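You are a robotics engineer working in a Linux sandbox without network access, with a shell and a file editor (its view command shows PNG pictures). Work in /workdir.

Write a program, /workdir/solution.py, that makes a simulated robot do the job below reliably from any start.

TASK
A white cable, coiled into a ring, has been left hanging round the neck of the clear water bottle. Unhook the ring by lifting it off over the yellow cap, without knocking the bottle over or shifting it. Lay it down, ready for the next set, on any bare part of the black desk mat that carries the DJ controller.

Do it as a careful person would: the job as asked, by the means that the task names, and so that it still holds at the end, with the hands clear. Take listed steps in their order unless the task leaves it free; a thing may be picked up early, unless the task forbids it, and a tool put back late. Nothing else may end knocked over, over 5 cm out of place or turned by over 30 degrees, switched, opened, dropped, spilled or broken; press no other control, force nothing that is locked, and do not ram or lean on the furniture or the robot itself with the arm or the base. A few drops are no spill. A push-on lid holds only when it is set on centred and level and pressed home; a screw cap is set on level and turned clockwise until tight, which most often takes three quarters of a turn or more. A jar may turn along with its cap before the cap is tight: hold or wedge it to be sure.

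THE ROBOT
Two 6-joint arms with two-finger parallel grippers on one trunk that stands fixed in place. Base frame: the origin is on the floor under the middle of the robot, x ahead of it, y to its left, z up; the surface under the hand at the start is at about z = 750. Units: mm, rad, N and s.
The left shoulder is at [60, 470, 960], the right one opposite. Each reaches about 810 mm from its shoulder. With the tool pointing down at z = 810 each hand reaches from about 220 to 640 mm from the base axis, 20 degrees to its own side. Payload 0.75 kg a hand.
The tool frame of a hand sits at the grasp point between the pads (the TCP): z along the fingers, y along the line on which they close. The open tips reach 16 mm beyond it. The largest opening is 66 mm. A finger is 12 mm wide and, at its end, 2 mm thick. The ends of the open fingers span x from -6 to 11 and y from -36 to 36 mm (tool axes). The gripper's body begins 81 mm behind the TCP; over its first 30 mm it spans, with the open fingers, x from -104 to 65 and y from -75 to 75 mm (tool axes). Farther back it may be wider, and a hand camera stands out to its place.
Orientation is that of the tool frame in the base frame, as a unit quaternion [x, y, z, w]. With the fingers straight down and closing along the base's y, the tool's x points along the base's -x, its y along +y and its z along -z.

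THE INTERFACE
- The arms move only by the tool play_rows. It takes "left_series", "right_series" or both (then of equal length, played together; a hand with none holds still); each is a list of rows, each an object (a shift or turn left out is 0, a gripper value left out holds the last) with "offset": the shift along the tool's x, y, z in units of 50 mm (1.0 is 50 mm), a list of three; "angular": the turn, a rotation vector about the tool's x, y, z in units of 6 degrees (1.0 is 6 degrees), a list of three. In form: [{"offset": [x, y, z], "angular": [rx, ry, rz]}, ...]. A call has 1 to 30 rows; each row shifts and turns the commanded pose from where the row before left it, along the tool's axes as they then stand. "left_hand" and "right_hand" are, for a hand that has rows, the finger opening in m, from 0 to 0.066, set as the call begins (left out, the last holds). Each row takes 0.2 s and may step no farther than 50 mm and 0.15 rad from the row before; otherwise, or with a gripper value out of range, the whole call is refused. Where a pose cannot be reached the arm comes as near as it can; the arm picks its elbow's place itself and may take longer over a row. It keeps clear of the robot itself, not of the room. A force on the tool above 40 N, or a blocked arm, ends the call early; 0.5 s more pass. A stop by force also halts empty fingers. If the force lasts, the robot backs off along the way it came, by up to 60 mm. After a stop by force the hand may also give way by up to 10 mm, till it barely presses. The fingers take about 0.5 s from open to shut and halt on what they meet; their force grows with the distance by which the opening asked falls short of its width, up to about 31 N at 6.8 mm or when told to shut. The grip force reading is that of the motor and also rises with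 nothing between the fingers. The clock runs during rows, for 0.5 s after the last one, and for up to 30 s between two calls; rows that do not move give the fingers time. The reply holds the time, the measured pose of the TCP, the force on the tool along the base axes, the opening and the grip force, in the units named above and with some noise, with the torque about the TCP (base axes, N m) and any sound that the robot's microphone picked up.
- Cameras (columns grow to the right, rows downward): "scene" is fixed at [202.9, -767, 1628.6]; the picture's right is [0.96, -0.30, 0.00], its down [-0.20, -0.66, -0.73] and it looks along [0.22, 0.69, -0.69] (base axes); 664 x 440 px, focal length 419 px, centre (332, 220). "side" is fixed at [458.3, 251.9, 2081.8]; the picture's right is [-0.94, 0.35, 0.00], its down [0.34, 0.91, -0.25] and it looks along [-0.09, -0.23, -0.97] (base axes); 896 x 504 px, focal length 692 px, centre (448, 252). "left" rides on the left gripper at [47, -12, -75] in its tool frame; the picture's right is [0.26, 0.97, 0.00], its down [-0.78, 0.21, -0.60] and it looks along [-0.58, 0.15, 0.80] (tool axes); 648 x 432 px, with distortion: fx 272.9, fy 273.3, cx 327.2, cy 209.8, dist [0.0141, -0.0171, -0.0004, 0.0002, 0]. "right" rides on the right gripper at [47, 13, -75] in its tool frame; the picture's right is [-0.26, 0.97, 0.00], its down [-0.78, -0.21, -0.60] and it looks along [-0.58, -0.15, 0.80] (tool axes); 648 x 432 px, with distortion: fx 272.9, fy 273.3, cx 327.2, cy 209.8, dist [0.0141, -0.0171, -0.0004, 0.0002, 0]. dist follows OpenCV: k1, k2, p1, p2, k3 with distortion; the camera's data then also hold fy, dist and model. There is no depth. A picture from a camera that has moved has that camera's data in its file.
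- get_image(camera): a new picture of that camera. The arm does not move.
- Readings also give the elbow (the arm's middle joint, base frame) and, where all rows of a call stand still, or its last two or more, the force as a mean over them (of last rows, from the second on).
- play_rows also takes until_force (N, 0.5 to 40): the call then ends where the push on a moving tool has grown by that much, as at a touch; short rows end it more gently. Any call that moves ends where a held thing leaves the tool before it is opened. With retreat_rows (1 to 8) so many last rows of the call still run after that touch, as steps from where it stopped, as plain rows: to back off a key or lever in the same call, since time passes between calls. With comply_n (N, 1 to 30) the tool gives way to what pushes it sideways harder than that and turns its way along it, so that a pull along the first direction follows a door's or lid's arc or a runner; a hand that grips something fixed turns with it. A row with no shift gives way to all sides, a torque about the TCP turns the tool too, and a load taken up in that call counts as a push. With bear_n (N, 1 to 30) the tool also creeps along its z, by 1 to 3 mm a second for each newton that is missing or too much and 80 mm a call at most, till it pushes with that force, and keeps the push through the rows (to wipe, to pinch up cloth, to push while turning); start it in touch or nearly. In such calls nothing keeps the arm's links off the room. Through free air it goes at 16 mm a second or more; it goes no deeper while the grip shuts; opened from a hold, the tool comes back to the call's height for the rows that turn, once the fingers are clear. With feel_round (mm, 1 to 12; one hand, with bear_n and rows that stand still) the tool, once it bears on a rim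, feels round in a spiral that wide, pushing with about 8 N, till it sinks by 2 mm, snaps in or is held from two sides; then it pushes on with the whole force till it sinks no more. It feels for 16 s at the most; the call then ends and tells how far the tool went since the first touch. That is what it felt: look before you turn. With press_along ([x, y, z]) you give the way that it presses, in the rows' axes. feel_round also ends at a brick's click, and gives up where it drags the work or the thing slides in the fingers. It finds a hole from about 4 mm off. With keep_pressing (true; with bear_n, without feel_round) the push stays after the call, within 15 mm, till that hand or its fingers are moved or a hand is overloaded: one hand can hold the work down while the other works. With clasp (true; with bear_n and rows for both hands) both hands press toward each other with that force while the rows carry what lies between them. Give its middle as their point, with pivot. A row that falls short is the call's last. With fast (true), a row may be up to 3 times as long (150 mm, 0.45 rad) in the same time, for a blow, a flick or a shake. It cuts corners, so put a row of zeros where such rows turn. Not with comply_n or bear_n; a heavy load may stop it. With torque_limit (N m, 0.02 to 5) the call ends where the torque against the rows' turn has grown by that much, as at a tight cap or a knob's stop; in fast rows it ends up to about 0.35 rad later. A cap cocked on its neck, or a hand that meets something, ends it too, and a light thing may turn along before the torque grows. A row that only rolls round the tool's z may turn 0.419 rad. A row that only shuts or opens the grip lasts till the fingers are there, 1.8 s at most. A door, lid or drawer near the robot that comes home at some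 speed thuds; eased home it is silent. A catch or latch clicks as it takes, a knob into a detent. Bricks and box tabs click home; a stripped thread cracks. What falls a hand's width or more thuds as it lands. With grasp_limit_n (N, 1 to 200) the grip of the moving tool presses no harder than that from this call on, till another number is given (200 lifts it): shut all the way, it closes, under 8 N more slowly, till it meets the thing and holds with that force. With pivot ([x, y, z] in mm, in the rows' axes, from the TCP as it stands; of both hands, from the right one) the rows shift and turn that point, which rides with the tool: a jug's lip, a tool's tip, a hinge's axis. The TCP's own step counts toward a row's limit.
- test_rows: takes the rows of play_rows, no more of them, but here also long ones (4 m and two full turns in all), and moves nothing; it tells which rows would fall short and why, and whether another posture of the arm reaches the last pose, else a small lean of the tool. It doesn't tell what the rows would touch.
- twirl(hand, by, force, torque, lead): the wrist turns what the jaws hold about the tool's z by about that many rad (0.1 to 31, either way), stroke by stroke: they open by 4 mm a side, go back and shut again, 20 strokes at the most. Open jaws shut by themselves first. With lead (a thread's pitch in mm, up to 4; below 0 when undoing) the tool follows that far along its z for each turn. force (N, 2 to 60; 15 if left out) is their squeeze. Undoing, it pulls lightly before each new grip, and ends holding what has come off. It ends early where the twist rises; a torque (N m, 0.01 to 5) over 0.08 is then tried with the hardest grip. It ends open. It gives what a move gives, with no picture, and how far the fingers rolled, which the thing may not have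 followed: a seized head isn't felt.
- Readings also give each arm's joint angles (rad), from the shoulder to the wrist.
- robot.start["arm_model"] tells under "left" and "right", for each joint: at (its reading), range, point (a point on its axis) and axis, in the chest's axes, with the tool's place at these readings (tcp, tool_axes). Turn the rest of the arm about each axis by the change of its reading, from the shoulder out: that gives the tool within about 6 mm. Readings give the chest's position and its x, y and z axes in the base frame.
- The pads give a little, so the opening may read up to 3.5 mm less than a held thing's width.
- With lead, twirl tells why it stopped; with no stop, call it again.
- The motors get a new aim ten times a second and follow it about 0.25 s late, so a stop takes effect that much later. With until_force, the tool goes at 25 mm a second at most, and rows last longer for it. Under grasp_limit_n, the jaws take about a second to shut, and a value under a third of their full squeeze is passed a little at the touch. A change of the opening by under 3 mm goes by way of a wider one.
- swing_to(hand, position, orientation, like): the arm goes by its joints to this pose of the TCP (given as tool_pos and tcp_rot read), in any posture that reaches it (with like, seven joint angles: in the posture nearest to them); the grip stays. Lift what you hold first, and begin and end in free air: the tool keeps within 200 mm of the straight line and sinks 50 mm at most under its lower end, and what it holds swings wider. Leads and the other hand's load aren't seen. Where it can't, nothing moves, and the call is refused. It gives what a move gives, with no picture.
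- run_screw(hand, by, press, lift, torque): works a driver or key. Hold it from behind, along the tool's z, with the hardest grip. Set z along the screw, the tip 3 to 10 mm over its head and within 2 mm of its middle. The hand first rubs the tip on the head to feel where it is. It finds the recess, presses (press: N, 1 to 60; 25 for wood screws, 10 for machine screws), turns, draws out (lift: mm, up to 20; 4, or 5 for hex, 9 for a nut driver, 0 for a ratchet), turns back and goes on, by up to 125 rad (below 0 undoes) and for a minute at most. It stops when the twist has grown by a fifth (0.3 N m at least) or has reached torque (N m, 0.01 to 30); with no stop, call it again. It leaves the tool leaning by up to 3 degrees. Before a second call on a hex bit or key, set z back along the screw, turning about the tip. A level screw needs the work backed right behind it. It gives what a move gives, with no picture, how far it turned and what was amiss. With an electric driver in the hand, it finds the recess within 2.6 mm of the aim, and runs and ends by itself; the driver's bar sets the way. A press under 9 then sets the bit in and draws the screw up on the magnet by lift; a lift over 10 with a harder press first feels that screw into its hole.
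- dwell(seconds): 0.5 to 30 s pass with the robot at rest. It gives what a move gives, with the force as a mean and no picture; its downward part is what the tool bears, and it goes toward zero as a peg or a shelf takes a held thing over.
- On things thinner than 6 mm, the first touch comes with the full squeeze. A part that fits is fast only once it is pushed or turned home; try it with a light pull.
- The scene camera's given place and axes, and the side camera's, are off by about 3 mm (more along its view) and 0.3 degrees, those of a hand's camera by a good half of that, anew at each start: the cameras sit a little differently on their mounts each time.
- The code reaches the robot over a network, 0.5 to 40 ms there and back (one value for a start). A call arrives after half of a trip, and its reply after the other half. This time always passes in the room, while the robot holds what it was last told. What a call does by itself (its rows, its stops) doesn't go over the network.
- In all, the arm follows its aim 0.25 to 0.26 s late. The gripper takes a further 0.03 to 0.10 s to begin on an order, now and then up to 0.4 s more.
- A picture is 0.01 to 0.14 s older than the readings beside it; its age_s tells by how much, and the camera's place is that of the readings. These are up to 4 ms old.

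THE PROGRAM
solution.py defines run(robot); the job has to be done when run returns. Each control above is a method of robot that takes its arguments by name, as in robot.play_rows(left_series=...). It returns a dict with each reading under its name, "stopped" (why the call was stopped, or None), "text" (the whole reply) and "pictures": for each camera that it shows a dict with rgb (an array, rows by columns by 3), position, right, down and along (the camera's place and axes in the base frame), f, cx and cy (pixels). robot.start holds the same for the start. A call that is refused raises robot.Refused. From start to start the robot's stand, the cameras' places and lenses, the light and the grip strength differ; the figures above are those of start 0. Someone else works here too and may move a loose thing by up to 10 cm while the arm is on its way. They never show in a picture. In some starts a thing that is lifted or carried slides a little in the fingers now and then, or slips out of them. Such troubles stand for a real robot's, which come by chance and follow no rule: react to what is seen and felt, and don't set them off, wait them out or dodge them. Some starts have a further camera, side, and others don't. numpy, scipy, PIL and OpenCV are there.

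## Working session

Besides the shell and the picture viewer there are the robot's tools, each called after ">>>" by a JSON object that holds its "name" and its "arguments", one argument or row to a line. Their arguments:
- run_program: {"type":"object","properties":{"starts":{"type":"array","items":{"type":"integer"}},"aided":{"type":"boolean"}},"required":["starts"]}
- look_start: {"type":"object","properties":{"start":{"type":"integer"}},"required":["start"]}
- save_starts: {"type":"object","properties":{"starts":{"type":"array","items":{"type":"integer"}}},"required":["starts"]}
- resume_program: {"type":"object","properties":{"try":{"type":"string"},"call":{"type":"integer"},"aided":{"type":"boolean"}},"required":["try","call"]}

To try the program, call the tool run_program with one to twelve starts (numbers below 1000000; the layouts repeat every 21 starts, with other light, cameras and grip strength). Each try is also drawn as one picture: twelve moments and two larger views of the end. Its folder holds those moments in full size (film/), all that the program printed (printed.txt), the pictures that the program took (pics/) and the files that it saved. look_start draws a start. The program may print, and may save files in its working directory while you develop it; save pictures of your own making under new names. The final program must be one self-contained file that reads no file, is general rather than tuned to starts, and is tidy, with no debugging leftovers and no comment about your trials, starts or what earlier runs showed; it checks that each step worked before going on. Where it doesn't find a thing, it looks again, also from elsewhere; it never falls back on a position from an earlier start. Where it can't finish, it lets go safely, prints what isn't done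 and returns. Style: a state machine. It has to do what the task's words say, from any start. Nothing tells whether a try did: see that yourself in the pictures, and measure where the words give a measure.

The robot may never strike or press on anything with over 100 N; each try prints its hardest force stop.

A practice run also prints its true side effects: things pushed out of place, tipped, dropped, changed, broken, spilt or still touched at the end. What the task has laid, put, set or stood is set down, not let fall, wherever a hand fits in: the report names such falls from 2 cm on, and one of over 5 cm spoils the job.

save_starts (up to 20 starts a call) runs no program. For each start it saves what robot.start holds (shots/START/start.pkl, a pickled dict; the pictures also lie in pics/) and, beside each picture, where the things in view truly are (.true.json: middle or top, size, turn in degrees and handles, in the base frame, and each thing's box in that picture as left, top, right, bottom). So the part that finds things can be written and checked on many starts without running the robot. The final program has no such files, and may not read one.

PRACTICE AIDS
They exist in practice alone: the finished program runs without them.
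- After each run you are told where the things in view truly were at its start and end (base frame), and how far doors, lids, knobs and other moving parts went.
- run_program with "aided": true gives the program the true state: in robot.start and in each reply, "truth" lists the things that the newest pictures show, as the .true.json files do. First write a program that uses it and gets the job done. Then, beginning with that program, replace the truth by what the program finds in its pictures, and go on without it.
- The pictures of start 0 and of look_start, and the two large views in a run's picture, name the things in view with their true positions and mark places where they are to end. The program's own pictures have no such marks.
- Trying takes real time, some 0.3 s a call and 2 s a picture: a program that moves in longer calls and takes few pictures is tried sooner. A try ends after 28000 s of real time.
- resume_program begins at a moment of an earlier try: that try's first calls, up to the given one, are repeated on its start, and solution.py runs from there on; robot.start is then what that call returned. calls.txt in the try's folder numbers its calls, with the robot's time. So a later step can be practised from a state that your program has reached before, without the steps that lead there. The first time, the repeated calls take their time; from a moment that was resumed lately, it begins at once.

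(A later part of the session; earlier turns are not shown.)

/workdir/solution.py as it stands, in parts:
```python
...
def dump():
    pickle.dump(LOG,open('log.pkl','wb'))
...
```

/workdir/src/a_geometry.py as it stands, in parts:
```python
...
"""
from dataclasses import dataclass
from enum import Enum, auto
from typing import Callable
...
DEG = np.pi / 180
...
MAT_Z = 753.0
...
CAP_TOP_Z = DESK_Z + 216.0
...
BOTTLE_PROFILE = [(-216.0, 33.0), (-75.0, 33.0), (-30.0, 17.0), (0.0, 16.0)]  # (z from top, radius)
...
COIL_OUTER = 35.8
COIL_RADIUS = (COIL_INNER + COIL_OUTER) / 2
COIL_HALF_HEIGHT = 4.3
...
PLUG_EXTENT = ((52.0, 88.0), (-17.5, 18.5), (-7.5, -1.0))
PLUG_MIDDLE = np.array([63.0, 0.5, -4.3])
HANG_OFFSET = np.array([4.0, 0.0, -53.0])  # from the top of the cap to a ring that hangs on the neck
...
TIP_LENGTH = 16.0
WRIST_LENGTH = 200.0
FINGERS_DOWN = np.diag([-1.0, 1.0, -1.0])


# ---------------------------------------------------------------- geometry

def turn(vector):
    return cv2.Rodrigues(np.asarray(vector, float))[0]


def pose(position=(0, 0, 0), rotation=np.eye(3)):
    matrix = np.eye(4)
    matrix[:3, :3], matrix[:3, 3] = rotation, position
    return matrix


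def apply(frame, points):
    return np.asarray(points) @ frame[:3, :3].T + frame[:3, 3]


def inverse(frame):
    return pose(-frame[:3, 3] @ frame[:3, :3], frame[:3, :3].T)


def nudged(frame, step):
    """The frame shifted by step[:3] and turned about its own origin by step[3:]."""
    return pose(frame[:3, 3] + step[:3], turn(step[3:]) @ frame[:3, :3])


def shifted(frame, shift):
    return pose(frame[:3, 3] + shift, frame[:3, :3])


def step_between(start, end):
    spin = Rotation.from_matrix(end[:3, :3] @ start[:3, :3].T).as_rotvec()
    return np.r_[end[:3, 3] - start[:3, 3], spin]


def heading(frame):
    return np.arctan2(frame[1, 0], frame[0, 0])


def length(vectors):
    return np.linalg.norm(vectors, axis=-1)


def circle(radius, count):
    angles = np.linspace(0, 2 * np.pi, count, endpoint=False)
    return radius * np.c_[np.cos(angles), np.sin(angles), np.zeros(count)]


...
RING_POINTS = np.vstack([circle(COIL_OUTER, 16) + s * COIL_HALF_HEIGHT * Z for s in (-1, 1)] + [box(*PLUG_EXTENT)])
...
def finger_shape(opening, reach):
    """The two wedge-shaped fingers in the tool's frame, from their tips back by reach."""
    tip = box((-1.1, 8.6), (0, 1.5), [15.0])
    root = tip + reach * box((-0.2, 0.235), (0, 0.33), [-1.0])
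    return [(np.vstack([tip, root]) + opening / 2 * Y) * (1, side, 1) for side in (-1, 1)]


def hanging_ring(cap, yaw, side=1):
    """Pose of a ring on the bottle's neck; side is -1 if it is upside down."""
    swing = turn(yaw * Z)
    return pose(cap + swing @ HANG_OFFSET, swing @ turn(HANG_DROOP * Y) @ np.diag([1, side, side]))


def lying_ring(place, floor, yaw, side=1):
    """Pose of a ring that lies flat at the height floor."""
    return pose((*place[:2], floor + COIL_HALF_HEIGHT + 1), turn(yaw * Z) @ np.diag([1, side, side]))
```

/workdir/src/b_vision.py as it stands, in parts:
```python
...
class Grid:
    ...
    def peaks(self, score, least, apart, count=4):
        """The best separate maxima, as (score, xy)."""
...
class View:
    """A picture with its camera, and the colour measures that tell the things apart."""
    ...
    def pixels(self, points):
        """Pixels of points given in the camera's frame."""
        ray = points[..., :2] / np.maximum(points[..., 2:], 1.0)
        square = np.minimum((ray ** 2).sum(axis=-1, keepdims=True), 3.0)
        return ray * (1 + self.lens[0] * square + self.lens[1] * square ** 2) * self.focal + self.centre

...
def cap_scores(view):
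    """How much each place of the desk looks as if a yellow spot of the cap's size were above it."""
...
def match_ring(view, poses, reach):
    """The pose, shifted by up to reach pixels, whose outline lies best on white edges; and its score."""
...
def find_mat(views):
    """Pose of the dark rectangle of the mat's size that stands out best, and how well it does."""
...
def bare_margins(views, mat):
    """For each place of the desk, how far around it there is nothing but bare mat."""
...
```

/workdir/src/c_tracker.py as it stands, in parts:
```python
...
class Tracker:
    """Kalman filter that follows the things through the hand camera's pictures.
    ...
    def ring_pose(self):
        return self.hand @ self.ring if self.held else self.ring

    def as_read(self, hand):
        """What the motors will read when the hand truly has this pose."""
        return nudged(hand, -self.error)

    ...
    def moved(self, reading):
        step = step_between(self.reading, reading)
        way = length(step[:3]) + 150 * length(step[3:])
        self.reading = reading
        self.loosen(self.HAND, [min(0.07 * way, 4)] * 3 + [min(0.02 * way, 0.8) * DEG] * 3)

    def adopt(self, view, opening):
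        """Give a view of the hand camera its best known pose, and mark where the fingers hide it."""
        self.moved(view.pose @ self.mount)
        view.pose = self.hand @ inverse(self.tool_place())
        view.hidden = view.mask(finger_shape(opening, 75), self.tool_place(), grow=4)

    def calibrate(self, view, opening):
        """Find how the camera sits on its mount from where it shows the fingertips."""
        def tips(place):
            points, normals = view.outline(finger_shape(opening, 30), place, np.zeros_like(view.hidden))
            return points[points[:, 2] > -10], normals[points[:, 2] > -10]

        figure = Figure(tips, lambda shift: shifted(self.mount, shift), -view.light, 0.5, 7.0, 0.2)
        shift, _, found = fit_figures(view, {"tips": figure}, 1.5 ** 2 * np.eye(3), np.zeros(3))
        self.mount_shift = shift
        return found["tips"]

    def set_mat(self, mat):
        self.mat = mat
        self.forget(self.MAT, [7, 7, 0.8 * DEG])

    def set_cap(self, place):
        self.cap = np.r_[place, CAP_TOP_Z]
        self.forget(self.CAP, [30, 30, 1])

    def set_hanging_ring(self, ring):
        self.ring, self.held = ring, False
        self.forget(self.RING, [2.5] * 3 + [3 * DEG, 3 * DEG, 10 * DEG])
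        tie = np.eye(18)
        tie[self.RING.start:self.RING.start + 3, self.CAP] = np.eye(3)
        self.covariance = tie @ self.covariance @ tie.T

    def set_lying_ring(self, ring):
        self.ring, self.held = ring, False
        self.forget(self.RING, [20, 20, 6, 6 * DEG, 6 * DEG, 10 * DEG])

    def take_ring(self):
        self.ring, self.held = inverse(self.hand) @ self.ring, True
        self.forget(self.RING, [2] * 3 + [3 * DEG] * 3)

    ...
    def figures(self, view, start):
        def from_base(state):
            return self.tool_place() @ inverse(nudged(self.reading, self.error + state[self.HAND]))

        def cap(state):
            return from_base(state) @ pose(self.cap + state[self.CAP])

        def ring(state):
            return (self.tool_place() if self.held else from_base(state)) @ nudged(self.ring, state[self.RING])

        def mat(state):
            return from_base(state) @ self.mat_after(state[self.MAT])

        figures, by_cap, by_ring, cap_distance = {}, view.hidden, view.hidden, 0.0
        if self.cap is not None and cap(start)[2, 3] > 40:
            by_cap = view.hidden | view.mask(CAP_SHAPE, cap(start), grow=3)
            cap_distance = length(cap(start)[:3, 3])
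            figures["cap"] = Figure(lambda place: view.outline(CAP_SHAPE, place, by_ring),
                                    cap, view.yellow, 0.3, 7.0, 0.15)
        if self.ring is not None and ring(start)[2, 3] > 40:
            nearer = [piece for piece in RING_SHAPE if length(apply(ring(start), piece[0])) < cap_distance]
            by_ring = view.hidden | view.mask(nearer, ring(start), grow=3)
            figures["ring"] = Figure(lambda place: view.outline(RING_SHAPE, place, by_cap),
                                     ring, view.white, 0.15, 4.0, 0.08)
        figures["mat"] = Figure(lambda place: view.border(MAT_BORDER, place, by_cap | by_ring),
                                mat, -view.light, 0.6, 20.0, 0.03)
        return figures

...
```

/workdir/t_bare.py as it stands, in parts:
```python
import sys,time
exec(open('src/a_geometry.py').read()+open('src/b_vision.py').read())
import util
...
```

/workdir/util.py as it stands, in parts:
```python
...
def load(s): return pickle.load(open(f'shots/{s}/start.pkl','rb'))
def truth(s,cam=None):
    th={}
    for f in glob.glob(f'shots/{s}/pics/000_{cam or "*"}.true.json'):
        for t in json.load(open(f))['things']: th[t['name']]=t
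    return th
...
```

```bash
cd /workdir && python - <<'E'
t=open('src/c_tracker.py').read()
t=t.replace("-view.light, 0.5, 7.0, 0.2)","-view.light, 0.25, 7.0, 0.15)").replace("mat, -view.light, 0.6, 20.0, 0.03)","mat, -view.light, 0.45, 20.0, 0.03)")
t=t.replace('''        self.mount_shift = shift
        return found["tips"]
''','''        if found["tips"] > 0.5:
            self.mount_shift = shift
        return found["tips"] > 0.5
''')
open('src/c_tracker.py','w').write(t)
g=open('src/a_geometry.py').read()
g=g.replace("from dataclasses import dataclass\n","import copy\nfrom dataclasses import dataclass\n")
open('src/a_geometry.py','w').write(g)
E
cat > src/d_arm.py <<'E'
# ---------------------------------------------------------------- the arms

class Interrupted(Exception):
    """A step could not be carried through."""


class Arm:
    """One arm, moved by the poses that its motors read.

    Friction and sag make each joint rest short of its command, so every command leads the wanted
    angle in the direction of travel. The leads are learnt from the moves themselves.
    """
    FRICTION = np.array([4, 20, 13, 4, 7, 6]) / 1000
    STILL = {"offset": [0, 0, 0], "angular": [0, 0, 0]}

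    def __init__(self, robot, side):
        self.robot, self.side = robot, side
        model = robot.start["arm_model"][side]
        chest = pose(robot.start["chest position"], np.array(robot.start["chest axes"]).T)
        self.used = length(np.array(model["axis"])) > 0.5
        self.model_angles = np.array(model["at"])[self.used]
        self.limits = np.array(model["range"])[self.used]
        self.pivots = apply(chest, model["point"])[self.used]
        self.axes = np.array(model["axis"])[self.used] @ chest[:3, :3].T
        self.axes /= length(self.axes)[:, None]
        self.model_tool = chest @ pose(model["tcp"], Rotation.from_matrix(np.transpose(model["tool_axes"])).as_matrix())
        self.shoulder = self.pivots[1]
        self.sag, self.friction, self.ways = np.zeros(6), self.FRICTION.copy(), np.zeros(6)
        self.read(robot.start)
        self.aim = self.pose

    def read(self, reply):
        rotation = Rotation.from_quat(reply[f"{self.side}_tcp_rot"]).as_matrix()
        self.pose = pose(reply[f"{self.side}_tool_pos"], rotation)
        self.all_angles = list(reply[f"{self.side}_joint angles"])
        self.angles = self.solve(self.pose, np.array(self.all_angles)[self.used])
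        self.opening = reply[f"{self.side}_width"]

    def forward(self, angles):
        """The tool's pose at these joint angles, and its Jacobian."""
        frame, pivots, axes = np.eye(4), [], []
        for pivot, axis, angle in zip(self.pivots, self.axes, angles - self.model_angles):
            pivots.append(apply(frame, pivot))
            axes.append(frame[:3, :3] @ axis)
            rotation = turn(axis * angle)
            frame = frame @ pose(pivot - rotation @ pivot, rotation)
        tool = frame @ self.model_tool
        return tool, np.vstack([np.cross(axes, tool[:3, 3] - pivots).T, np.transpose(axes)])

    def solve(self, target, angles):
        """Joint angles for a pose, in the posture of the given ones."""
        for _ in range(60):
            tool, jacobian = self.forward(angles)
            step = np.linalg.lstsq(jacobian, step_between(tool, target), rcond=None)[0]
            angles = angles + step / max(1, np.abs(step).max() / 0.2)
            if np.abs(step).max() < 1e-6:
                break
        angles[5] = (angles[5] + np.pi) % (2 * np.pi) - np.pi
        return angles

    def stretch(self, tool):
        """Distance from the shoulder to the wrist at a pose of the tool."""
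        return length(tool[:3, 3] - WRIST_LENGTH * tool[:3, 2] - self.shoulder)

    def reaches(self, tool, spare=0.0):
        if self.stretch(tool) > LONGEST_STRETCH:
            return False
        angles = self.solve(tool, self.angles)
        return bool(np.all((angles > self.limits[:, 0] + spare) & (angles < self.limits[:, 1] - spare)))

    def play(self, rows, opening=None):
        hand = {} if opening is None else {f"{self.side}_hand": opening / 1000}
        for first in range(0, len(rows), 30):
            reply = self.robot.play_rows(**{f"{self.side}_series": rows[first:first + 30]}, **hand)
            self.read(reply)
            if reply["stopped"]:
                self.rest()
                raise Interrupted(reply["stopped"])

    def rest(self):
        """After a stop, make the pose at which the arm stands its command again."""
        self.aim, self.ways = self.pose, np.zeros(6)
        self.read(self.robot.swing_to(hand=self.side, position=self.aim[:3, 3].tolist(), like=self.all_angles,
                                      orientation=Rotation.from_matrix(self.aim[:3, :3]).as_quat().tolist()))

    def grip(self, opening):
        self.play([self.STILL] * 3, opening)

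    def rows_between(self, start, end, pace):
        """Rows that take the command from one set of joint angles to another."""
        step = step_between(self.forward(start)[0], self.forward(end)[0])
        count = int(max(length(step[:3]) / pace, length(step[3:]) / 0.11, np.abs(end - start).max() / 0.11)) + 1
        rows = []
        for angles in np.linspace(start, end, count + 1)[1:]:
            aim = self.forward(angles)[0]
            step = step_between(self.aim, aim).reshape(2, 3) @ self.aim[:3, :3]
            rows.append({"offset": (step[0] / 50).tolist(), "angular": (step[1] / (6 * DEG)).tolist()})
            self.aim = aim
        return rows

    def follow(self, poses, pace, learn=True):
        """Go through the poses, by at most pace mm in a row."""
        if any(self.stretch(tool) > LONGEST_STRETCH + 6 for tool in poses):
            raise Interrupted("a pose is out of reach")
        rows, angles = [], self.angles
        command = self.solve(self.aim, angles)
        for tool in poses:
            wanted = self.solve(tool, angles)
            driven = np.abs(wanted - angles) > 0.0015
            self.ways = np.where(driven, np.sign(wanted - angles), self.ways)
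            lead = self.sag + self.ways * self.friction
            if np.abs(angles + lead - command).max() > 0.01:
                rows += self.rows_between(command, angles + lead, 35)
                command = angles + lead
            rows += self.rows_between(command, wanted + lead, pace)
            angles, command = wanted, wanted + lead
        self.play(rows)
        if learn:
            short = np.clip(angles - self.angles, -0.02, 0.02) * driven
            self.sag += 0.5 * short
            self.friction = np.clip(self.friction + 0.25 * self.ways * short, 0.4 * self.FRICTION, 1.6 * self.FRICTION)


# ---------------------------------------------------------------- planning

def hand_boxes(opening):
    """Boxes in the tool's frame that enclose the fingers, the gripper's body and the camera."""
    fingers = [((-near, far), (-opening / 2 - wide, opening / 2 + wide), zs) for near, far, wide, zs in
               ((9, 17, 12, (-15, TIP_LENGTH)), (17, 27, 24, (-50, -15)), (28, 28, 40, (-81, -50)))]
    return fingers + [((-104, 65), (-75, 75), (-250, -81)), ((30, 85), (-40, 15), (-120, -58))]


def bottle_points(cap):
    heights = np.linspace(BOTTLE_PROFILE[0][0], 0, 19)
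    radii = np.interp(heights, *np.transpose(BOTTLE_PROFILE))
    return cap + np.vstack([circle(radius, 12) + height * Z for radius, height in zip(radii, heights)])


def clearance(points, frame, boxes):
    """Least distance from the points to boxes that are given in a frame."""
    local, boxes = apply(inverse(frame), points)[:, None], np.array(boxes, float)
    return length(np.maximum(np.maximum(boxes[..., 0] - local, local - boxes[..., 1]), 0)).min()


@dataclass
class Grasp:
    tool: np.ndarray  # the tool's pose in the ring's frame
    opening: float
    width: float
    cost: float


def grasps(side, hanging):
    """The ways to take hold of the ring: across both plugs or, if it lies, across the coil's strands."""
    depth = 7.0 if hanging else TIP_LENGTH - COIL_HALF_HEIGHT
    places = [(PLUG_MIDDLE * (1, 1, hanging), 0.0, 56.0, 32.0, 0.0)]
    if not hanging:
        places += [(COIL_RADIUS * turn(angle * Z)[:, 0], angle + 90 * DEG, 36.0, 8.0, 12.0)
                   for angle in np.arange(60, 301, 30) * DEG]
    best_lean = -8 * side if hanging else 0
    for point, yaw, opening, width, cost in places:
        for about in (0, np.pi):
            for lean in (0, -8, 8, -16, 16, -24, 24):
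                rotation = turn(yaw * Z) @ turn(lean * DEG * Y) @ turn(about * Z) @ np.diag([1, -side, -side])
                tool = pose(point - rotation @ (3.0, 0, depth), rotation)
                yield Grasp(tool, opening, width, cost + 0.5 * abs(lean - best_lean) + 3 * about)


E
cat > src/e_job.py <<'E'
# ---------------------------------------------------------------- the job

class State(Enum):
    SURVEY = auto()
    FIND_BOTTLE = auto()
    FIND_RING = auto()
    APPROACH = auto()
    GRASP = auto()
    LIFT = auto()
    CARRY = auto()
    LAY = auto()
    RELEASE = auto()
    VERIFY = auto()
    RECOVER = auto()
    GIVE_UP = auto()
    DONE = auto()


class Job:
    """Each state is a method of the same name that gives the next state."""
    MOST_SETBACKS = 8

    def __init__(self, robot):
        self.robot = robot
        self.arm, self.other_arm = Arm(robot, "left"), Arm(robot, "right")
        self.fixed_cameras = [name for name in robot.start["pictures"] if name not in ("left", "right")]
        self.tracker = None
        self.views = []
        self.map_mat = self.margins = None
        self.grip = self.spot = None
        self.hanging = True
        self.setbacks = 0

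    def run(self):
        state = State.SURVEY
        while state is not State.DONE:
            try:
                state = getattr(self, state.name.lower())()
            except (Interrupted, self.robot.Refused) as trouble:
                print(f"{state.name}: {trouble}")
                self.setbacks += 1
                if state is State.GIVE_UP:
                    return
                state = State.RECOVER if self.setbacks <= self.MOST_SETBACKS else State.GIVE_UP

    # ---- seeing

    def picture(self, camera):
        return View(self.robot.get_image(camera=camera)["pictures"][camera])

    def hand_view(self):
        view = self.picture("left")
        self.tracker.adopt(view, self.arm.opening)
        return view

    def look(self):
        """Follow the ring into a new picture of the hand camera."""
        view, tracker = self.hand_view(), self.tracker
        ring, score = match_ring(view, [tracker.ring_pose], 24)
        if score < RING_MATCH:
            raise Interrupted("the ring is not where it was")
        found = tracker.update(view, ring)
        if found["ring"] < RING_FIT:
            raise Interrupted("the ring is not seen clearly")
        return view, found

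    def lock_on(self, view, poses, start_tracking):
        """Start to follow the ring at the best of some poses; poses(side) lists them for either side up."""
        best, best_fit = None, RING_FIT
        for side in (1, -1):
            ring, score = match_ring(view, poses(side), 18)
            if score > RING_MATCH:
                tracker = copy.deepcopy(self.tracker)
                start_tracking(tracker, ring, side)
                fit = tracker.update(copy.copy(view), ring).get("ring", 0)
                if fit > best_fit:
                    best, best_fit = tracker, fit
        if best is not None:
            self.tracker = best
        return best is not None

    # ---- moving

    def move(self, poses, pace=12, learn=True):
        try:
            self.arm.follow([self.tracker.as_read(tool) for tool in poses], pace, learn)
        finally:
            self.tracker.moved(self.arm.pose)
        if self.tracker.held and abs(self.arm.opening - self.grip.width) > 6:
            raise Interrupted("the ring has left the fingers")

    def room(self, tool, opening=None):
        """Clearance between the bottle and the hand with what it holds."""
        if self.tracker.cap is None:
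            return np.inf
        bottle = bottle_points(self.tracker.cap)
        room = clearance(bottle, tool, hand_boxes(opening or self.arm.opening))
        return min(room, clearance(bottle, tool @ self.tracker.ring, [RING_BOX])) if self.tracker.held else room

    def travel(self, goal, margin=25.0):
        """Go to a pose, as high over the direct way as it takes to keep clear of the bottle."""
        tracker, arm = self.tracker, self.arm
        end = arm.solve(tracker.as_read(goal), arm.angles)
        step = step_between(tracker.hand, goal)
        count = int(max(length(step[:3]) / 25, np.abs(end - arm.angles).max() / 0.2)) + 2
        poses = [nudged(arm.forward(angles)[0], tracker.error) for angles in np.linspace(arm.angles, end, count)]
        margin = min(margin, self.room(poses[0]), self.room(goal)) - 1
        heights = np.array([tool[2, 3] + next(up for up in range(0, 400, 5) if self.room(shifted(tool, up * Z)) >= margin)
                            for tool in poses])
        raised = heights > [tool[2, 3] for tool in poses]
        heights = np.maximum.reduce([heights, np.r_[heights[1:] * raised[1:], 0], np.r_[0, heights[:-1] * raised[:-1]]])
        heights = np.minimum(np.maximum.accumulate(heights), np.maximum.accumulate(heights[::-1])[::-1])
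        self.move([shifted(tool, (height - tool[2, 3]) * Z) for tool, height in zip(poses, heights)] + [goal], 28)

    def overhead(self, point, height):
        """A pose from which the hand camera looks down on a point, leaning as far as the reach asks."""
        tool = pose(point + np.array([35, 0, height]), turn(-15 * DEG * Y) @ turn(np.pi * Z) @ FINGERS_DOWN)
        inward = (self.arm.shoulder - tool[:3, 3]) * (1, 1, 0)
        inward /= length(inward)
        for _ in range(12):
            if self.arm.stretch(tool) > LONGEST_STRETCH - 25:
                tool = nudged(tool, np.r_[8 * inward, 3 * DEG * np.cross(Z, inward)])
        return tool

    def parked(self, arm):
        return pose(PARKING * (1, np.sign(arm.shoulder[1]), 1), FINGERS_DOWN)

    def servo(self, goal, distance, angle, tries):
        """Correct the hand's pose by what the camera sees, till it is close to goal()."""
        for _ in range(tries):
            self.move([goal()])
            self.look()
            miss = step_between(self.tracker.hand, goal())
            if length(miss[:3]) < distance and length(miss[3:]) < angle:
                break
        return length(miss[:3])

    # ---- the states

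    def survey(self):
        """With both arms out of the way, find the mat and its bare parts."""
        self.other_arm.follow([self.parked(self.other_arm)], 35)
        if self.tracker is None:
            self.arm.follow([self.parked(self.arm)], 35)
            view = self.picture("left")
            self.tracker = Tracker(self.arm.pose, view)
            self.tracker.calibrate(view, self.arm.opening)
        else:
            self.travel(self.parked(self.arm))
        self.views = [self.picture(camera) for camera in self.fixed_cameras]
        mat, score = find_mat(self.views)
        if score < MAT_MATCH:
            raise Interrupted("the mat is not found")
        self.map_mat, self.margins = mat, bare_margins(self.views, mat)
        self.tracker.set_mat(mat)
        return State.FIND_BOTTLE

    def find_bottle(self):
        scores = sum(cap_scores(view).clip(0) for view in self.views)
        for _, place in DESK_FINE.peaks(scores, 0.12, 60):
            for _ in range(3):
                tool = self.overhead(np.r_[place, CAP_TOP_Z], 65)
                if not self.arm.reaches(tool):
                    break
                self.travel(tool)
                view = self.hand_view()
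                seen = DESK_FINE.peaks(cap_scores(view), 0.25, 60, count=1)
                if not seen:
                    break
                place, aimed = seen[0][1], place
                if length(place - aimed) < 35:
                    self.tracker.ring = None
                    self.tracker.set_cap(place)
                    if self.tracker.update(view).get("cap", 0) > CAP_FIT:
                        return State.FIND_RING
                    self.tracker.cap = None
        raise Interrupted("the bottle is not found")

    def find_ring(self):
        cap, yaws = self.tracker.cap, np.arange(0, 360, 6) * DEG
        self.hanging = self.lock_on(self.hand_view(), lambda side: [hanging_ring(cap, yaw, side) for yaw in yaws],
                                    lambda tracker, ring, side: tracker.set_hanging_ring(hanging_ring(cap, heading(ring), side)))
        if self.hanging:
            return State.APPROACH
        raise Interrupted("the ring is not found")

    def approach(self):
        ring = self.tracker.ring
        options = []
        for grasp in grasps(np.sign(ring[2, 2]), self.hanging):
            tool = ring @ grasp.tool
            room = min(self.room(tool @ pose(-back * Z), grasp.opening) for back in (0, 25, 50))
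            if room > 10:
                options.append((grasp.cost - min(room, 20) + 0.3 * max(self.arm.stretch(tool) - 560, 0), grasp))
        options.sort(key=lambda option: option[0])
        self.grip = next((grasp for _, grasp in options
                          if self.arm.reaches(self.tracker.as_read(ring @ grasp.tool @ pose(-50 * Z)), 0.1)), None)
        if self.grip is None:
            raise Interrupted("the hand can't get at the ring")

        def poised(back):
            return lambda: self.tracker.ring @ self.grip.tool @ pose(-back * Z)

        self.travel(poised(50)())
        self.arm.grip(self.grip.opening)
        self.look()
        self.servo(poised(25), 4, 3 * DEG, 3)
        if self.servo(poised(0), 1.3, 1.5 * DEG, 6) > 3.5:
            raise Interrupted("the hand does not settle at the ring")
        return State.GRASP

    def grasp(self):
        self.arm.grip(self.grip.width + 9)
        self.arm.grip(0)
        if abs(self.arm.opening - self.grip.width) > 5:
            raise Interrupted("the fingers have not caught the ring")
        self.tracker.take_ring()
        self.look()
        return State.LIFT

    def lift(self):
        """Raise the ring step by step with the bottle's neck in its middle, and level it on the way."""
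        tracker = self.tracker
        for _ in range(20):
            ring = tracker.ring_pose
            if apply(ring, RING_POINTS)[:, 2].min() > tracker.cap[2] + 22:
                return State.CARRY
            free = ring[2, 3] > tracker.cap[2] + HANG_OFFSET[2] + 7
            level = lying_ring(ring[:2, 3], 0, heading(ring), np.sign(ring[2, 2]))
            tilt = step_between(ring, level)[3:]
            tilt *= free * min(1, 3 * DEG / length(tilt))
            centring = (tracker.cap - ring[:3, 3])[:2] * (1.0 if free else 0.4)
            rise = np.clip(20 - 3 * length(centring), 3, 15)
            self.move([nudged(ring, np.r_[centring, rise, tilt]) @ inverse(tracker.ring)], 8)
            self.look()
        raise Interrupted("the ring does not come off the bottle")

    def laid(self, up=0.0):
        """The hand's pose that holds the ring flat over its spot, its lowest point up above the mat."""
        tool = self.tracker.mat @ self.spot @ inverse(self.tracker.ring)
        tips = np.vstack(finger_shape(self.arm.opening, 0))
        lowest = apply(tool, np.vstack([apply(self.tracker.ring, RING_POINTS), tips]))[:, 2].min()
        return shifted(tool, (MAT_Z + up - lowest) * Z)

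    def choose_spot(self):
        """The ring's pose in the mat's frame that has bare mat all round and is easy to reach."""
        tracker = self.tracker
        side, yaw_now = np.sign(tracker.ring_pose[2, 2]), heading(tracker.ring_pose)
        to_world = tracker.mat @ inverse(self.map_mat)
        places = DESK.xy[::2, ::2][self.margins[::2, ::2] > COIL_OUTER]
        options = []
        for change in np.arange(-180, 180, 15) * DEG:
            ring = lying_ring((0, 0), MAT_Z, yaw_now + change, side)
            margins = DESK.read(self.margins, places[:, None] + apply(ring, RING_POINTS)[:, :2]).min(axis=1)
            for place, margin in zip(places[margins > 6], margins[margins > 6]):
                spot = shifted(ring, np.r_[place, 0])
                tool = to_world @ spot @ inverse(tracker.ring)
                strain = max(self.arm.stretch(tool) - 545, 0)
                options.append((12 * abs(change) + 0.012 * strain ** 2 - min(margin, 26), spot, tool))
        options.sort(key=lambda option: option[0])
        best = (np.inf, None)
        for cost, spot, tool in options:
            if cost >= best[0]:
                break
            room = self.room(tool, self.grip.opening)
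            cost += 0.6 * max(55 - room, 0)
            if room > 20 and cost < best[0] and self.arm.reaches(tracker.as_read(shifted(tool, HOVER * Z)), 0.1):
                best = (cost, inverse(self.map_mat) @ spot)
        if best[1] is None:
            raise Interrupted("no bare part of the mat is in reach")
        return best[1]

    def carry(self):
        self.spot = self.choose_spot()
        self.travel(self.laid(HOVER))
        self.look()
        return State.LAY

    def lay(self):
        """Lower the ring till the mat stops the hand."""
        self.servo(lambda: self.laid(30), 5, 3 * DEG, 3)
        self.servo(lambda: self.laid(14), 3, 2 * DEG, 3)
        for up in range(9, -26, -5):
            goal = self.laid(up)
            self.move([goal], 5, learn=False)
            if self.tracker.hand[2, 3] - goal[2, 3] > 6:
                return State.RELEASE
        raise Interrupted("the mat is not felt")

    def release(self):
        self.tracker.ring, self.tracker.held = self.tracker.ring_pose, False
        self.arm.grip(self.grip.width + 8)
        self.arm.grip(self.grip.opening)
        hand = self.tracker.hand
        self.move([shifted(hand, 20 * Z), shifted(hand, HOVER * Z)])
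        return State.VERIFY

    def verify(self):
        laid = self.tracker.ring
        self.tracker.set_lying_ring(lying_ring(laid[:2, 3], MAT_Z, heading(laid), np.sign(laid[2, 2])))
        self.look()
        ring = self.map_mat @ inverse(self.tracker.mat) @ self.tracker.ring
        margin = DESK.read(self.margins, apply(ring, RING_POINTS)[None, :, :2]).min()
        if margin <= 0 or abs(ring[2, 2]) < np.cos(12 * DEG):
            raise Interrupted("the ring does not lie flat on bare mat")
        self.travel(shifted(self.overhead(self.tracker.cap, 70), -100 * X))
        print("The ring lies on the mat.")
        return State.DONE

    def recover(self):
        return State.GIVE_UP

    def give_up(self):
        print("The job is not done.")
        return State.DONE


def run(robot):
    Job(robot).run()
E
python - <<'E'
g=open('/workdir/src/a_geometry.py').read()
g=g.replace('''FINGERS_DOWN = np.diag([-1.0, 1.0, -1.0])
''','''FINGERS_DOWN = np.diag([-1.0, 1.0, -1.0])
LONGEST_STRETCH = 594.0  # from the shoulder to the wrist
PARKING = np.array([230.0, 620.0, 1070.0])
HOVER = 65.0

# The least scores at which a thing counts as seen.
MAT_MATCH = 0.3
CAP_FIT = 0.25
RING_MATCH = 0.25
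RING_FIT = 0.2
''')
g=g.replace("PLUG_MIDDLE =","RING_BOX = ((-36.0, 88.0), (-36.0, 36.0), (-7.5, 4.5))\nPLUG_MIDDLE =")
open('/workdir/src/a_geometry.py','w').write(g)
E
cat > dev.py <<'E'


# ================= development logging (not part of the final program)
import pickle as _pk, traceback as _tb
_LOG=[]; _TXT=[]
def _eul(T): return np.round(Rotation.from_matrix(T[:3,:3]).as_euler('ZYX',degrees=True),1)
def _say(*a): _TXT.append(' '.join(str(x) for x in a))
class _Spy:
    def __init__(s,robot): s._r=robot; s.start=robot.start; s.Refused=robot.Refused; s.n=0; s.last=robot.start; s.truth=None
    def __getattr__(s,name):
        f=getattr(s._r,name)
        def call(**k):
            r=f(**k); s.n+=1
            if r.get('truth'): s.truth=r['truth']
            if name=='get_image':
                p=dict(r['pictures'][k['camera']]); p['rgb']=cv2.imencode('.png',p['rgb'])[1]; _LOG.append(dict(n=s.n,cam=k['camera'],pic=p,read={a:b for a,b in s.last.items() if a not in('pictures','text','truth')},truth=r.get('truth'),state=_S[0]))
            else:
                s.last=r
                if r['stopped'] or 'ound' in r['text'] or 'short' in r['text']: _say('  !!',s.n,name,r['stopped'],'|',[l for l in r['text'].split('\n') if ':' not in l[:22] or 'ound' in l][:4])
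            return r
        return call
_S=['']
def run(robot):
    np.set_printoptions(suppress=True,precision=1,linewidth=250)
    spy=_Spy(robot); job=Job(spy)
    for st in State:
        n=st.name.lower()
        if hasattr(job,n):
            def w(f=getattr(job,n),n=n):
                _S[0]=n; _say('==',n,'call',spy.n,'t',spy.last['time']); return f()
            setattr(job,n,w)
    fo=Arm.follow
    def follow(a,poses,pace,learn=True):
        try: fo(a,poses,pace,learn)
        finally:
            m=step_between(poses[-1],a.pose); F=np.array(spy.last[a.side+'_force'])
            _say('  go',spy.n,poses[-1][:3,3],'miss',m[:3],m[3:]/DEG,'st %d/%d'%(a.stretch(a.pose),max(map(a.stretch,poses))),'F %d'%length(F),'w',a.opening,'sag',np.round(a.sag*1000).astype(int),'fr',np.round(a.friction*1000).astype(int))
    Arm.follow=follow
    up=Tracker.update
    def update(t,view,seen=None):
        f=up(t,view,seen); tr=''
        if spy.truth:
            th={x['name']:x for x in (spy.truth['things'] if isinstance(spy.truth,dict) else spy.truth)}
            c=th.get('coiled cable'); l=th.get('lid'); tr='TRUE %s %s'%(c and (c['centre'],c['yaw'],c['tilt']),l and l['centre'])
        _say('  see',spy.n,{k:round(float(v),2) for k,v in f.items()},'err',t.error[:3],t.error[3:]/DEG,'cap',t.cap,'ring',*((t.ring_pose[:3,3],_eul(t.ring_pose)) if t.ring is not None else ()),*(('inhand',t.ring[:3,3],_eul(t.ring)) if t.held else ()),tr)
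        if _LOG and _LOG[-1]['cam']=='left':
            z=np.zeros(18); _LOG[-1]['dots']=np.vstack([view.pixels(apply(g.place(z),g.trace(g.place(z))[0])) for g in t.figures(view,z).values()])
            _LOG[-1]['tracker']=copy.deepcopy(t.__dict__)
        return f
    Tracker.update=update
    mr=match_ring
    def match(view,poses,reach):
        r=mr(view,poses,reach); _say('  match %.2f of %d'%(r[1],len(poses))); return r
    globals()['match_ring']=match
    ca=Tracker.calibrate
    def calibrate(t,v,o):
        r=ca(t,v,o); _say('  calib',r,t.mount_shift); return r
    Tracker.calibrate=calibrate
    try: job.run()
    except Exception: print(_tb.format_exc()); _say(_tb.format_exc())
    _say('END t',spy.last['time'],'calls',spy.n)
    open('trace.txt','w').write('\n'.join(_TXT)+'\n')
    _pk.dump(dict(log=_LOG,start={k:v for k,v in robot.start.items() if k!='pictures'},margins=job.margins,mat=job.map_mat,spot=job.spot),open('log.pkl','wb'))
E
cat > mk.sh <<'E'
#!/bin/sh
cd /workdir; cat src/a_*.py src/b_*.py src/c_*.py src/d_*.py src/e_*.py > final.py
if [ "$1" = final ]; then cp final.py solution.py; else cat final.py dev.py $1 > solution.py; fi
python -m py_compile solution.py && wc -l solution.py
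E
chmod +x mk.sh; ./mk.sh
cat > fake.py <<'E'
# quick offline check of kinematics and planning
from final import *
import util,time
np.set_printoptions(suppress=True,precision=1,linewidth=220)
class R:
    Refused=KeyError
    def __init__(s,n): s.start=util.load(n); s.cmd={k:pose(s.start[k+'_tool_pos'],Rotation.from_quat(s.start[k+'_tcp_rot']).as_matrix()) for k in('left','right')}; s.r=dict(s.start)
    def play_rows(s,**k):
        for side in('left','right'):
            for row in k.get(side+'_series',[]):
                assert length(np.array(row['offset']))<=1 and length(np.array(row['angular']))*6*DEG<=.15,row
                s.cmd[side]=s.cmd[side]@pose(np.array(row['offset'])*50,turn(np.array(row['angular'])*6*DEG))
                a=s.arms[side]; q=np.array(s.r[side+'_joint angles']); q[a.used]=a.solve(s.cmd[side],q[a.used]); s.r[side+'_joint angles']=q
                if s.verbose: print('    ',s.cmd[side][:3,3],round(a.stretch(s.cmd[side])),round(s.job.room(s.cmd[side])),(q*57.3))
            s.r[side+'_tool_pos']=s.cmd[side][:3,3]; s.r[side+'_tcp_rot']=Rotation.from_matrix(s.cmd[side][:3,:3]).as_quat()
            if side+'_hand' in k: s.r[side+'_width']=max(k[side+'_hand']*1000,32)
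        return s.r
    def get_image(s,camera): return s.start
Arm.FRICTION=Arm.FRICTION*0
for n in(1,0):
    r=R(n); r.verbose=0; j=r.job=Job(r); r.arms={'left':j.arm,'right':j.other_arm}; j.survey(); t=j.tracker
    t.set_cap({0:(420,200),1:(370,100),2:(370,150)}[n%3]); r.verbose=n==1; j.travel(j.overhead(t.cap,65)); t.set_hanging_ring(hanging_ring(t.cap,0))
    j.look=lambda:None; r.verbose=0
    for st in(j.approach,j.grasp,j.lift,j.carry):
        r.verbose=st==j.carry; t0=time.time(); print(st(),t.hand[:3,3],t.hand[:3,2]*57,round(j.arm.stretch(t.hand)),j.room(t.hand),time.time()-t0)
    print((t.mat@j.spot)[:3,3],heading(j.spot)/DEG)
E
python fake.py
```

```text
1094 solution.pyTraceback (most recent call last):
  File "/workdir/fake.py", line 21, in <module>
    r=R(n); r.verbose=0; j=r.job=Job(r); r.arms={'left':j.arm,'right':j.other_arm}; j.survey(); t=j.tracker
                                                                                    ~~~~~~~~^^
  File "/workdir/final.py", line 856, in survey
    self.arm.follow([self.parked(self.arm)], 35)
    ~~~~~~~~~~~~~~~^^^^^^^^^^^^^^^^^^^^^^^^^^^^^
  File "/workdir/final.py", line 661, in follow
    self.play(rows)
    ~~~~~~~~~^^^^^^
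  File "/workdir/final.py", line 618, in play
    reply = self.robot.play_rows(**{f"{self.side}_series": rows[first:first + 30]}, **hand)
  File "/workdir/fake.py", line 11, in play_rows
    assert length(np.array(row['offset']))<=1 and length(np.array(row['angular']))*6*DEG<=.15,row
           ^^^^^^^^^^^^^^^^^^^^^^^^^^^^^^^^^^^^^^^^^^^^^^^^^^^^^^^^^^^^^^^^^^^^^^^^^^^^^^^^^^
AssertionError: {'offset': [-0.7460251380979283, 0.7110681009025788, -0.1671430215051658], 'angular': [0.013877400973379667, 0.008753614751367747, -0.0009781960493870552]}
```

```bash
cd /workdir && python - <<'E'
t=open('src/d_arm.py').read()
t=t.replace('''        step = step_between(self.forward(start)[0], self.forward(end)[0])
        count = int(max(length(step[:3]) / pace, length(step[3:]) / 0.11, np.abs(end - start).max() / 0.11)) + 1
''','''        speeds = np.array([self.forward(angles)[1] @ (end - start) for angles in np.linspace(start, end, 4)])
        count = int(max(*length(speeds[:, :3]) / pace, *length(speeds[:, 3:]) / 0.12, *np.abs(end - start) / 0.12)) + 1
''')
open('src/d_arm.py','w').write(t)
E
./mk.sh; wc -l src/*; python fake.py
```

```text
1094 solution.py
  137 src/a_geometry.py
  263 src/b_vision.py
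  144 src/c_tracker.py
  168 src/d_arm.py
  319 src/e_job.py
 1031 total
     [ 230.  620. 1070.] 384 469 [-41.4 -25.    0.  112.6  -0.   92.5 -41.5]
     [ 239.4  618.5 1071.3] 388 460 [-39.4 -24.    0.  111.5  -0.3  92.3 -43.3]
     [ 248.8  616.5 1072.4] 393 452 [-37.4 -22.9   0.  110.5  -0.5  92.1 -45.2]
     [ 258.4  614.1 1073.5] 397 444 [-35.3 -21.9   0.  109.4  -0.8  91.9 -47.1]
     [ 268.1  611.1 1074.4] 401 436 [-33.3 -20.8   0.  108.4  -1.1  91.7 -49. ]
     [ 277.8  607.7 1075.3] 405 428 [-31.3 -19.8   0.  107.4  -1.3  91.4 -50.9]
     [ 287.5  603.8 1076.1] 409 420 [-29.3 -18.7   0.  106.3  -1.6  91.2 -52.7]
     [ 297.2  599.3 1076.8] 413 412 [-27.3 -17.7   0.  105.3  -1.8  91.  -54.6]
     [ 306.9  594.3 1077.4] 417 403 [-25.2 -16.6   0.  104.3  -2.1  90.8 -56.5]
     [ 316.5  588.8 1077.9] 421 395 [-23.2 -15.6   0.  103.2  -2.3  90.6 -58.4]
     [ 326.1  582.8 1078.3] 425 387 [-21.2 -14.6   0.  102.2  -2.6  90.4 -60.3]
     [ 335.6  576.3 1078.6] 429 379 [-19.2 -13.5   0.  101.1  -2.9  90.2 -62.1]
     [ 344.9  569.2 1078.8] 433 371 [-17.1 -12.5   0.  100.1  -3.1  90.  -64. ]
     [ 354.   561.6 1078.9] 437 363 [-15.1 -11.4   0.   99.1  -3.4  89.8 -65.9]
     [ 363.   553.4 1079. ] 440 355 [-13.1 -10.4   0.   98.   -3.6  89.6 -67.8]
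     [ 371.7  544.8 1078.9] 444 348 [-11.1  -9.3   0.   97.   -3.9  89.3 -69.7]
     [ 380.3  535.6 1078.7] 448 340 [ -9.1  -8.3   0.   95.9  -4.1  89.1 -71.5]
     [ 388.5  525.9 1078.5] 452 332 [ -7.   -7.2   0.   94.9  -4.4  88.9 -73.4]
     [ 396.4  515.7 1078.1] 455 325 [ -5.   -6.2   0.   93.9  -4.6  88.7 -75.3]
     [ 404.   505.  1077.7] 459 317 [ -3.   -5.1   0.   92.8  -4.9  88.5 -77.2]
     [ 411.3  493.9 1077.1] 462 310 [ -1.   -4.1   0.   91.8  -5.2  88.3 -79.1]
     [ 418.1  482.2 1076.5] 466 303 [  1.1  -3.1   0.   90.7  -5.4  88.1 -80.9]
     [ 424.6  470.1 1075.7] 469 296 [  3.1  -2.    0.   89.7  -5.7  87.9 -82.8]
     [ 430.6  457.6 1074.9] 473 289 [  5.1  -1.    0.   88.7  -5.9  87.7 -84.7]
     [ 436.2  444.6 1074. ] 476 281 [  7.1   0.1   0.   87.6  -6.2  87.5 -86.6]
     [ 441.3  431.3 1073. ] 480 272 [  9.1   1.1   0.   86.6  -6.4  87.3 -88.5]
     [ 445.9  417.5 1071.9] 483 263 [ 11.2   2.2   0.   85.5  -6.7  87.  -90.3]
     [ 450.   403.4 1070.7] 486 252 [ 13.2   3.2   0.   84.5  -7.   86.8 -92.2]
     [ 453.5  388.9 1069.4] 490 242 [ 15.2   4.3   0.   83.5  -7.2  86.6 -94.1]
     [ 456.4  374.1 1068. ] 493 231 [ 17.2   5.3   0.   82.4  -7.5  86.4 -96. ]
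     [ 458.8  359.  1066.5] 496 219 [ 19.3   6.4   0.   81.4  -7.7  86.2 -97.9]
     [ 460.6  343.7 1064.9] 499 208 [ 21.3   7.4   0.   80.3  -8.   86.  -99.7]
     [ 461.7  328.1 1063.3] 502 196 [  23.3    8.4    0.    79.3   -8.2   85.8 -101.6]
     [ 462.2  312.2 1061.5] 505 186 [  25.3    9.5    0.    78.3   -8.5   85.6 -103.5]
     [ 462.   296.2 1059.7] 508 176 [  27.4   10.5    0.    77.2   -8.8   85.4 -105.4]
     [ 461.1  280.  1057.8] 511 166 [  29.4   11.6    0.    76.2   -9.    85.2 -107.3]
     [ 459.6  263.7 1055.8] 514 158 [  31.4   12.6    0.    75.2   -9.3   84.9 -109.1]
     [ 457.4  247.3 1053.7] 517 152 [  33.4   13.7    0.    74.1   -9.5   84.7 -111. ]
     [ 454.5  230.8 1051.5] 520 140 [  35.4   14.7    0.    73.1   -9.8   84.5 -112.9]
     [ 450.8  214.2 1049.2] 523 125 [  37.5   15.8    0.    72.   -10.    84.3 -114.8]
     [ 446.5  197.7 1046.8] 525 110 [  39.5   16.8    0.    71.   -10.3   84.1 -116.7]
     [ 441.4  181.1 1044.4] 528 97 [  41.5   17.8    0.    70.   -10.5   83.9 -118.5]
     [ 435.6  164.7 1041.9] 531 84 [  43.5   18.9    0.    68.9  -10.8   83.7 -120.4]
     [ 429.   148.3 1039.3] 533 73 [  45.6   19.9    0.    67.9  -11.1   83.5 -122.3]
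     [ 421.7  132.  1036.6] 536 64 [  47.6   21.     0.    66.8  -11.3   83.3 -124.2]
     [ 413.7  115.9 1033.8] 539 56 [  49.6   22.     0.    65.8  -11.6   83.1 -126. ]
     [ 405.  100. 1031.] 541 49 [  51.6   23.1    0.    64.8  -11.8   82.9 -127.9]
     [ 405.  100. 1031.] 541 49 [  51.6   23.1    0.    64.8  -11.8   82.9 -127.9]
State.GRASP [431.7 100.5 900.4] [ -6.5   0.  -56.6] 558 18.30861578909713 0.08214354515075684
State.LIFT [431.7 100.5 900.4] [ -6.5   0.  -56.6] 558 0.0 0.00499415397644043
State.CARRY [ 429.1  100.5 1003. ] [  7.9   0.  -56.4] 558 27.300000000000523 0.05199742317199707
     [ 429.1  100.5 1004.3] 558 29 [  47.3   30.4    0.    57.    -5.9   87.2 -132.8]
     [ 424.    82.9 1004.3] 567 29 [  49.    33.1    0.    52.5   -6.    89.2 -131.2]
     [ 417.9   65.7 1004.3] 576 29 [  50.8   35.9    0.    47.6   -6.2   91.4 -129.7]
     [ 410.8   48.9 1000.6] 582 25 [  52.5   38.6    0.    43.5   -6.3   93.  -128.1]
     [ 402.7   32.6 1000.6] 590 30 [  54.2   41.8    0.    37.8   -6.5   95.8 -126.7]
     [393.7  16.7 995.7] 595 38 [  56.    44.8    0.    33.1   -6.6   97.6 -125.2]
     [391.1  10.8 977.5] 591 38 [  56.6   44.9    0.    36.5   -6.7   94.2 -124.2]
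     [387.7   5.7 959. ] 587 39 [  57.1   45.     0.    39.9   -6.7   90.8 -123.2]
     [383.7   1.5 940.5] 582 35 [  57.7   45.1    0.    43.3   -6.7   87.4 -122.2]
     [378.6  -6.1 919.8] 580 34 [  58.6   46.4    0.    44.8   -6.8   84.7 -121. ]
     [372.8 -13.  899.1] 578 26 [  59.5   47.6    0.    46.4   -6.9   82.  -119.8]
     [361.  -26.9 882.9] 580 36 [  61.2   50.1    0.    44.9   -7.1   81.3 -118. ]
     [348.5 -39.9 866.5] 582 49 [  62.9   52.6    0.    43.3   -7.2   80.6 -116.1]
     [335.1 -52.2 849.9] 584 57 [  64.7   55.     0.    41.8   -7.4   79.9 -114.3]
     [321.1 -63.5 833. ] 587 63 [  66.4   57.5    0.    40.2   -7.5   79.2 -112.4]
     [321.1 -63.5 833. ] 587 63 [  66.4   57.5    0.    40.2   -7.5   79.2 -112.4]
State.LAY [321.1 -63.5 833. ] [  7.9   0.  -56.4] 587 62.78418345150857 0.22137975692749023
[262.  -64.  758.3] 0.0
State.GRASP [481.7 200.5 900.4] [ -6.5   0.  -56.6] 538 18.308615789096947 0.07096409797668457
State.LIFT [481.7 200.5 900.4] [ -6.5   0.  -56.6] 538 0.0 0.003447294235229492
State.CARRY [ 479.1  200.5 1003. ] [  7.9   0.  -56.4] 533 27.300000000000296 0.0421290397644043
     [ 479.1  200.5 1003.7] 533 28 [  34.5   23.8    0.    68.    -4.6   81.7 -145.1]
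     [ 476.3  182.8 1004.2] 541 28 [  36.5   25.6    0.    64.9   -4.8   83.  -143.2]
     [ 472.6  165.2 1004.4] 548 29 [  38.4   27.5    0.    61.9   -5.    84.4 -141.4]
     [ 467.7  147.9 1004.4] 554 29 [  40.3   29.3    0.    58.9   -5.2   85.8 -139.5]
     [ 461.8  130.8 1004.4] 560 34 [  42.2   31.1    0.    55.9   -5.4   87.2 -137.7]
     [454.9 114.1 994.3] 562 39 [  44.1   32.7    0.    55.1   -5.6   86.6 -135.7]
     [451.6 105.3 969.1] 556 43 [  45.1   33.6    0.    58.2   -5.7   82.6 -134.4]
     [447.   97.7 944. ] 549 39 [  46.    34.6    0.    61.4   -5.9   78.6 -133. ]
     [443.   89.4 920.8] 545 39 [  47.    36.1    0.    63.2   -6.1   75.4 -131.7]
     [438.   81.9 897.7] 540 29 [  47.9   37.7    0.    65.    -6.3   72.2 -130.3]
     [428.1  66.6 881.8] 542 43 [  49.8   39.7    0.    64.5   -6.5   70.8 -128.2]
     [417.3  51.9 865.7] 543 57 [  51.7   41.6    0.    64.1   -6.7   69.5 -126.1]
     [405.6  37.8 849.4] 544 65 [  53.7   43.6    0.    63.6   -7.    68.2 -124. ]
     [393.1  24.5 833. ] 545 73 [  55.6   45.6    0.    63.2   -7.2   66.8 -121.9]
     [393.1  24.5 833. ] 545 73 [  55.6   45.6    0.    63.2   -7.2   66.8 -121.9]
State.LAY [393.1  24.5 833. ] [  7.9   0.  -56.4] 545 72.76224932222607 0.17672252655029297
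[334.   24.  758.3] 4.4653786185011887e-14
```

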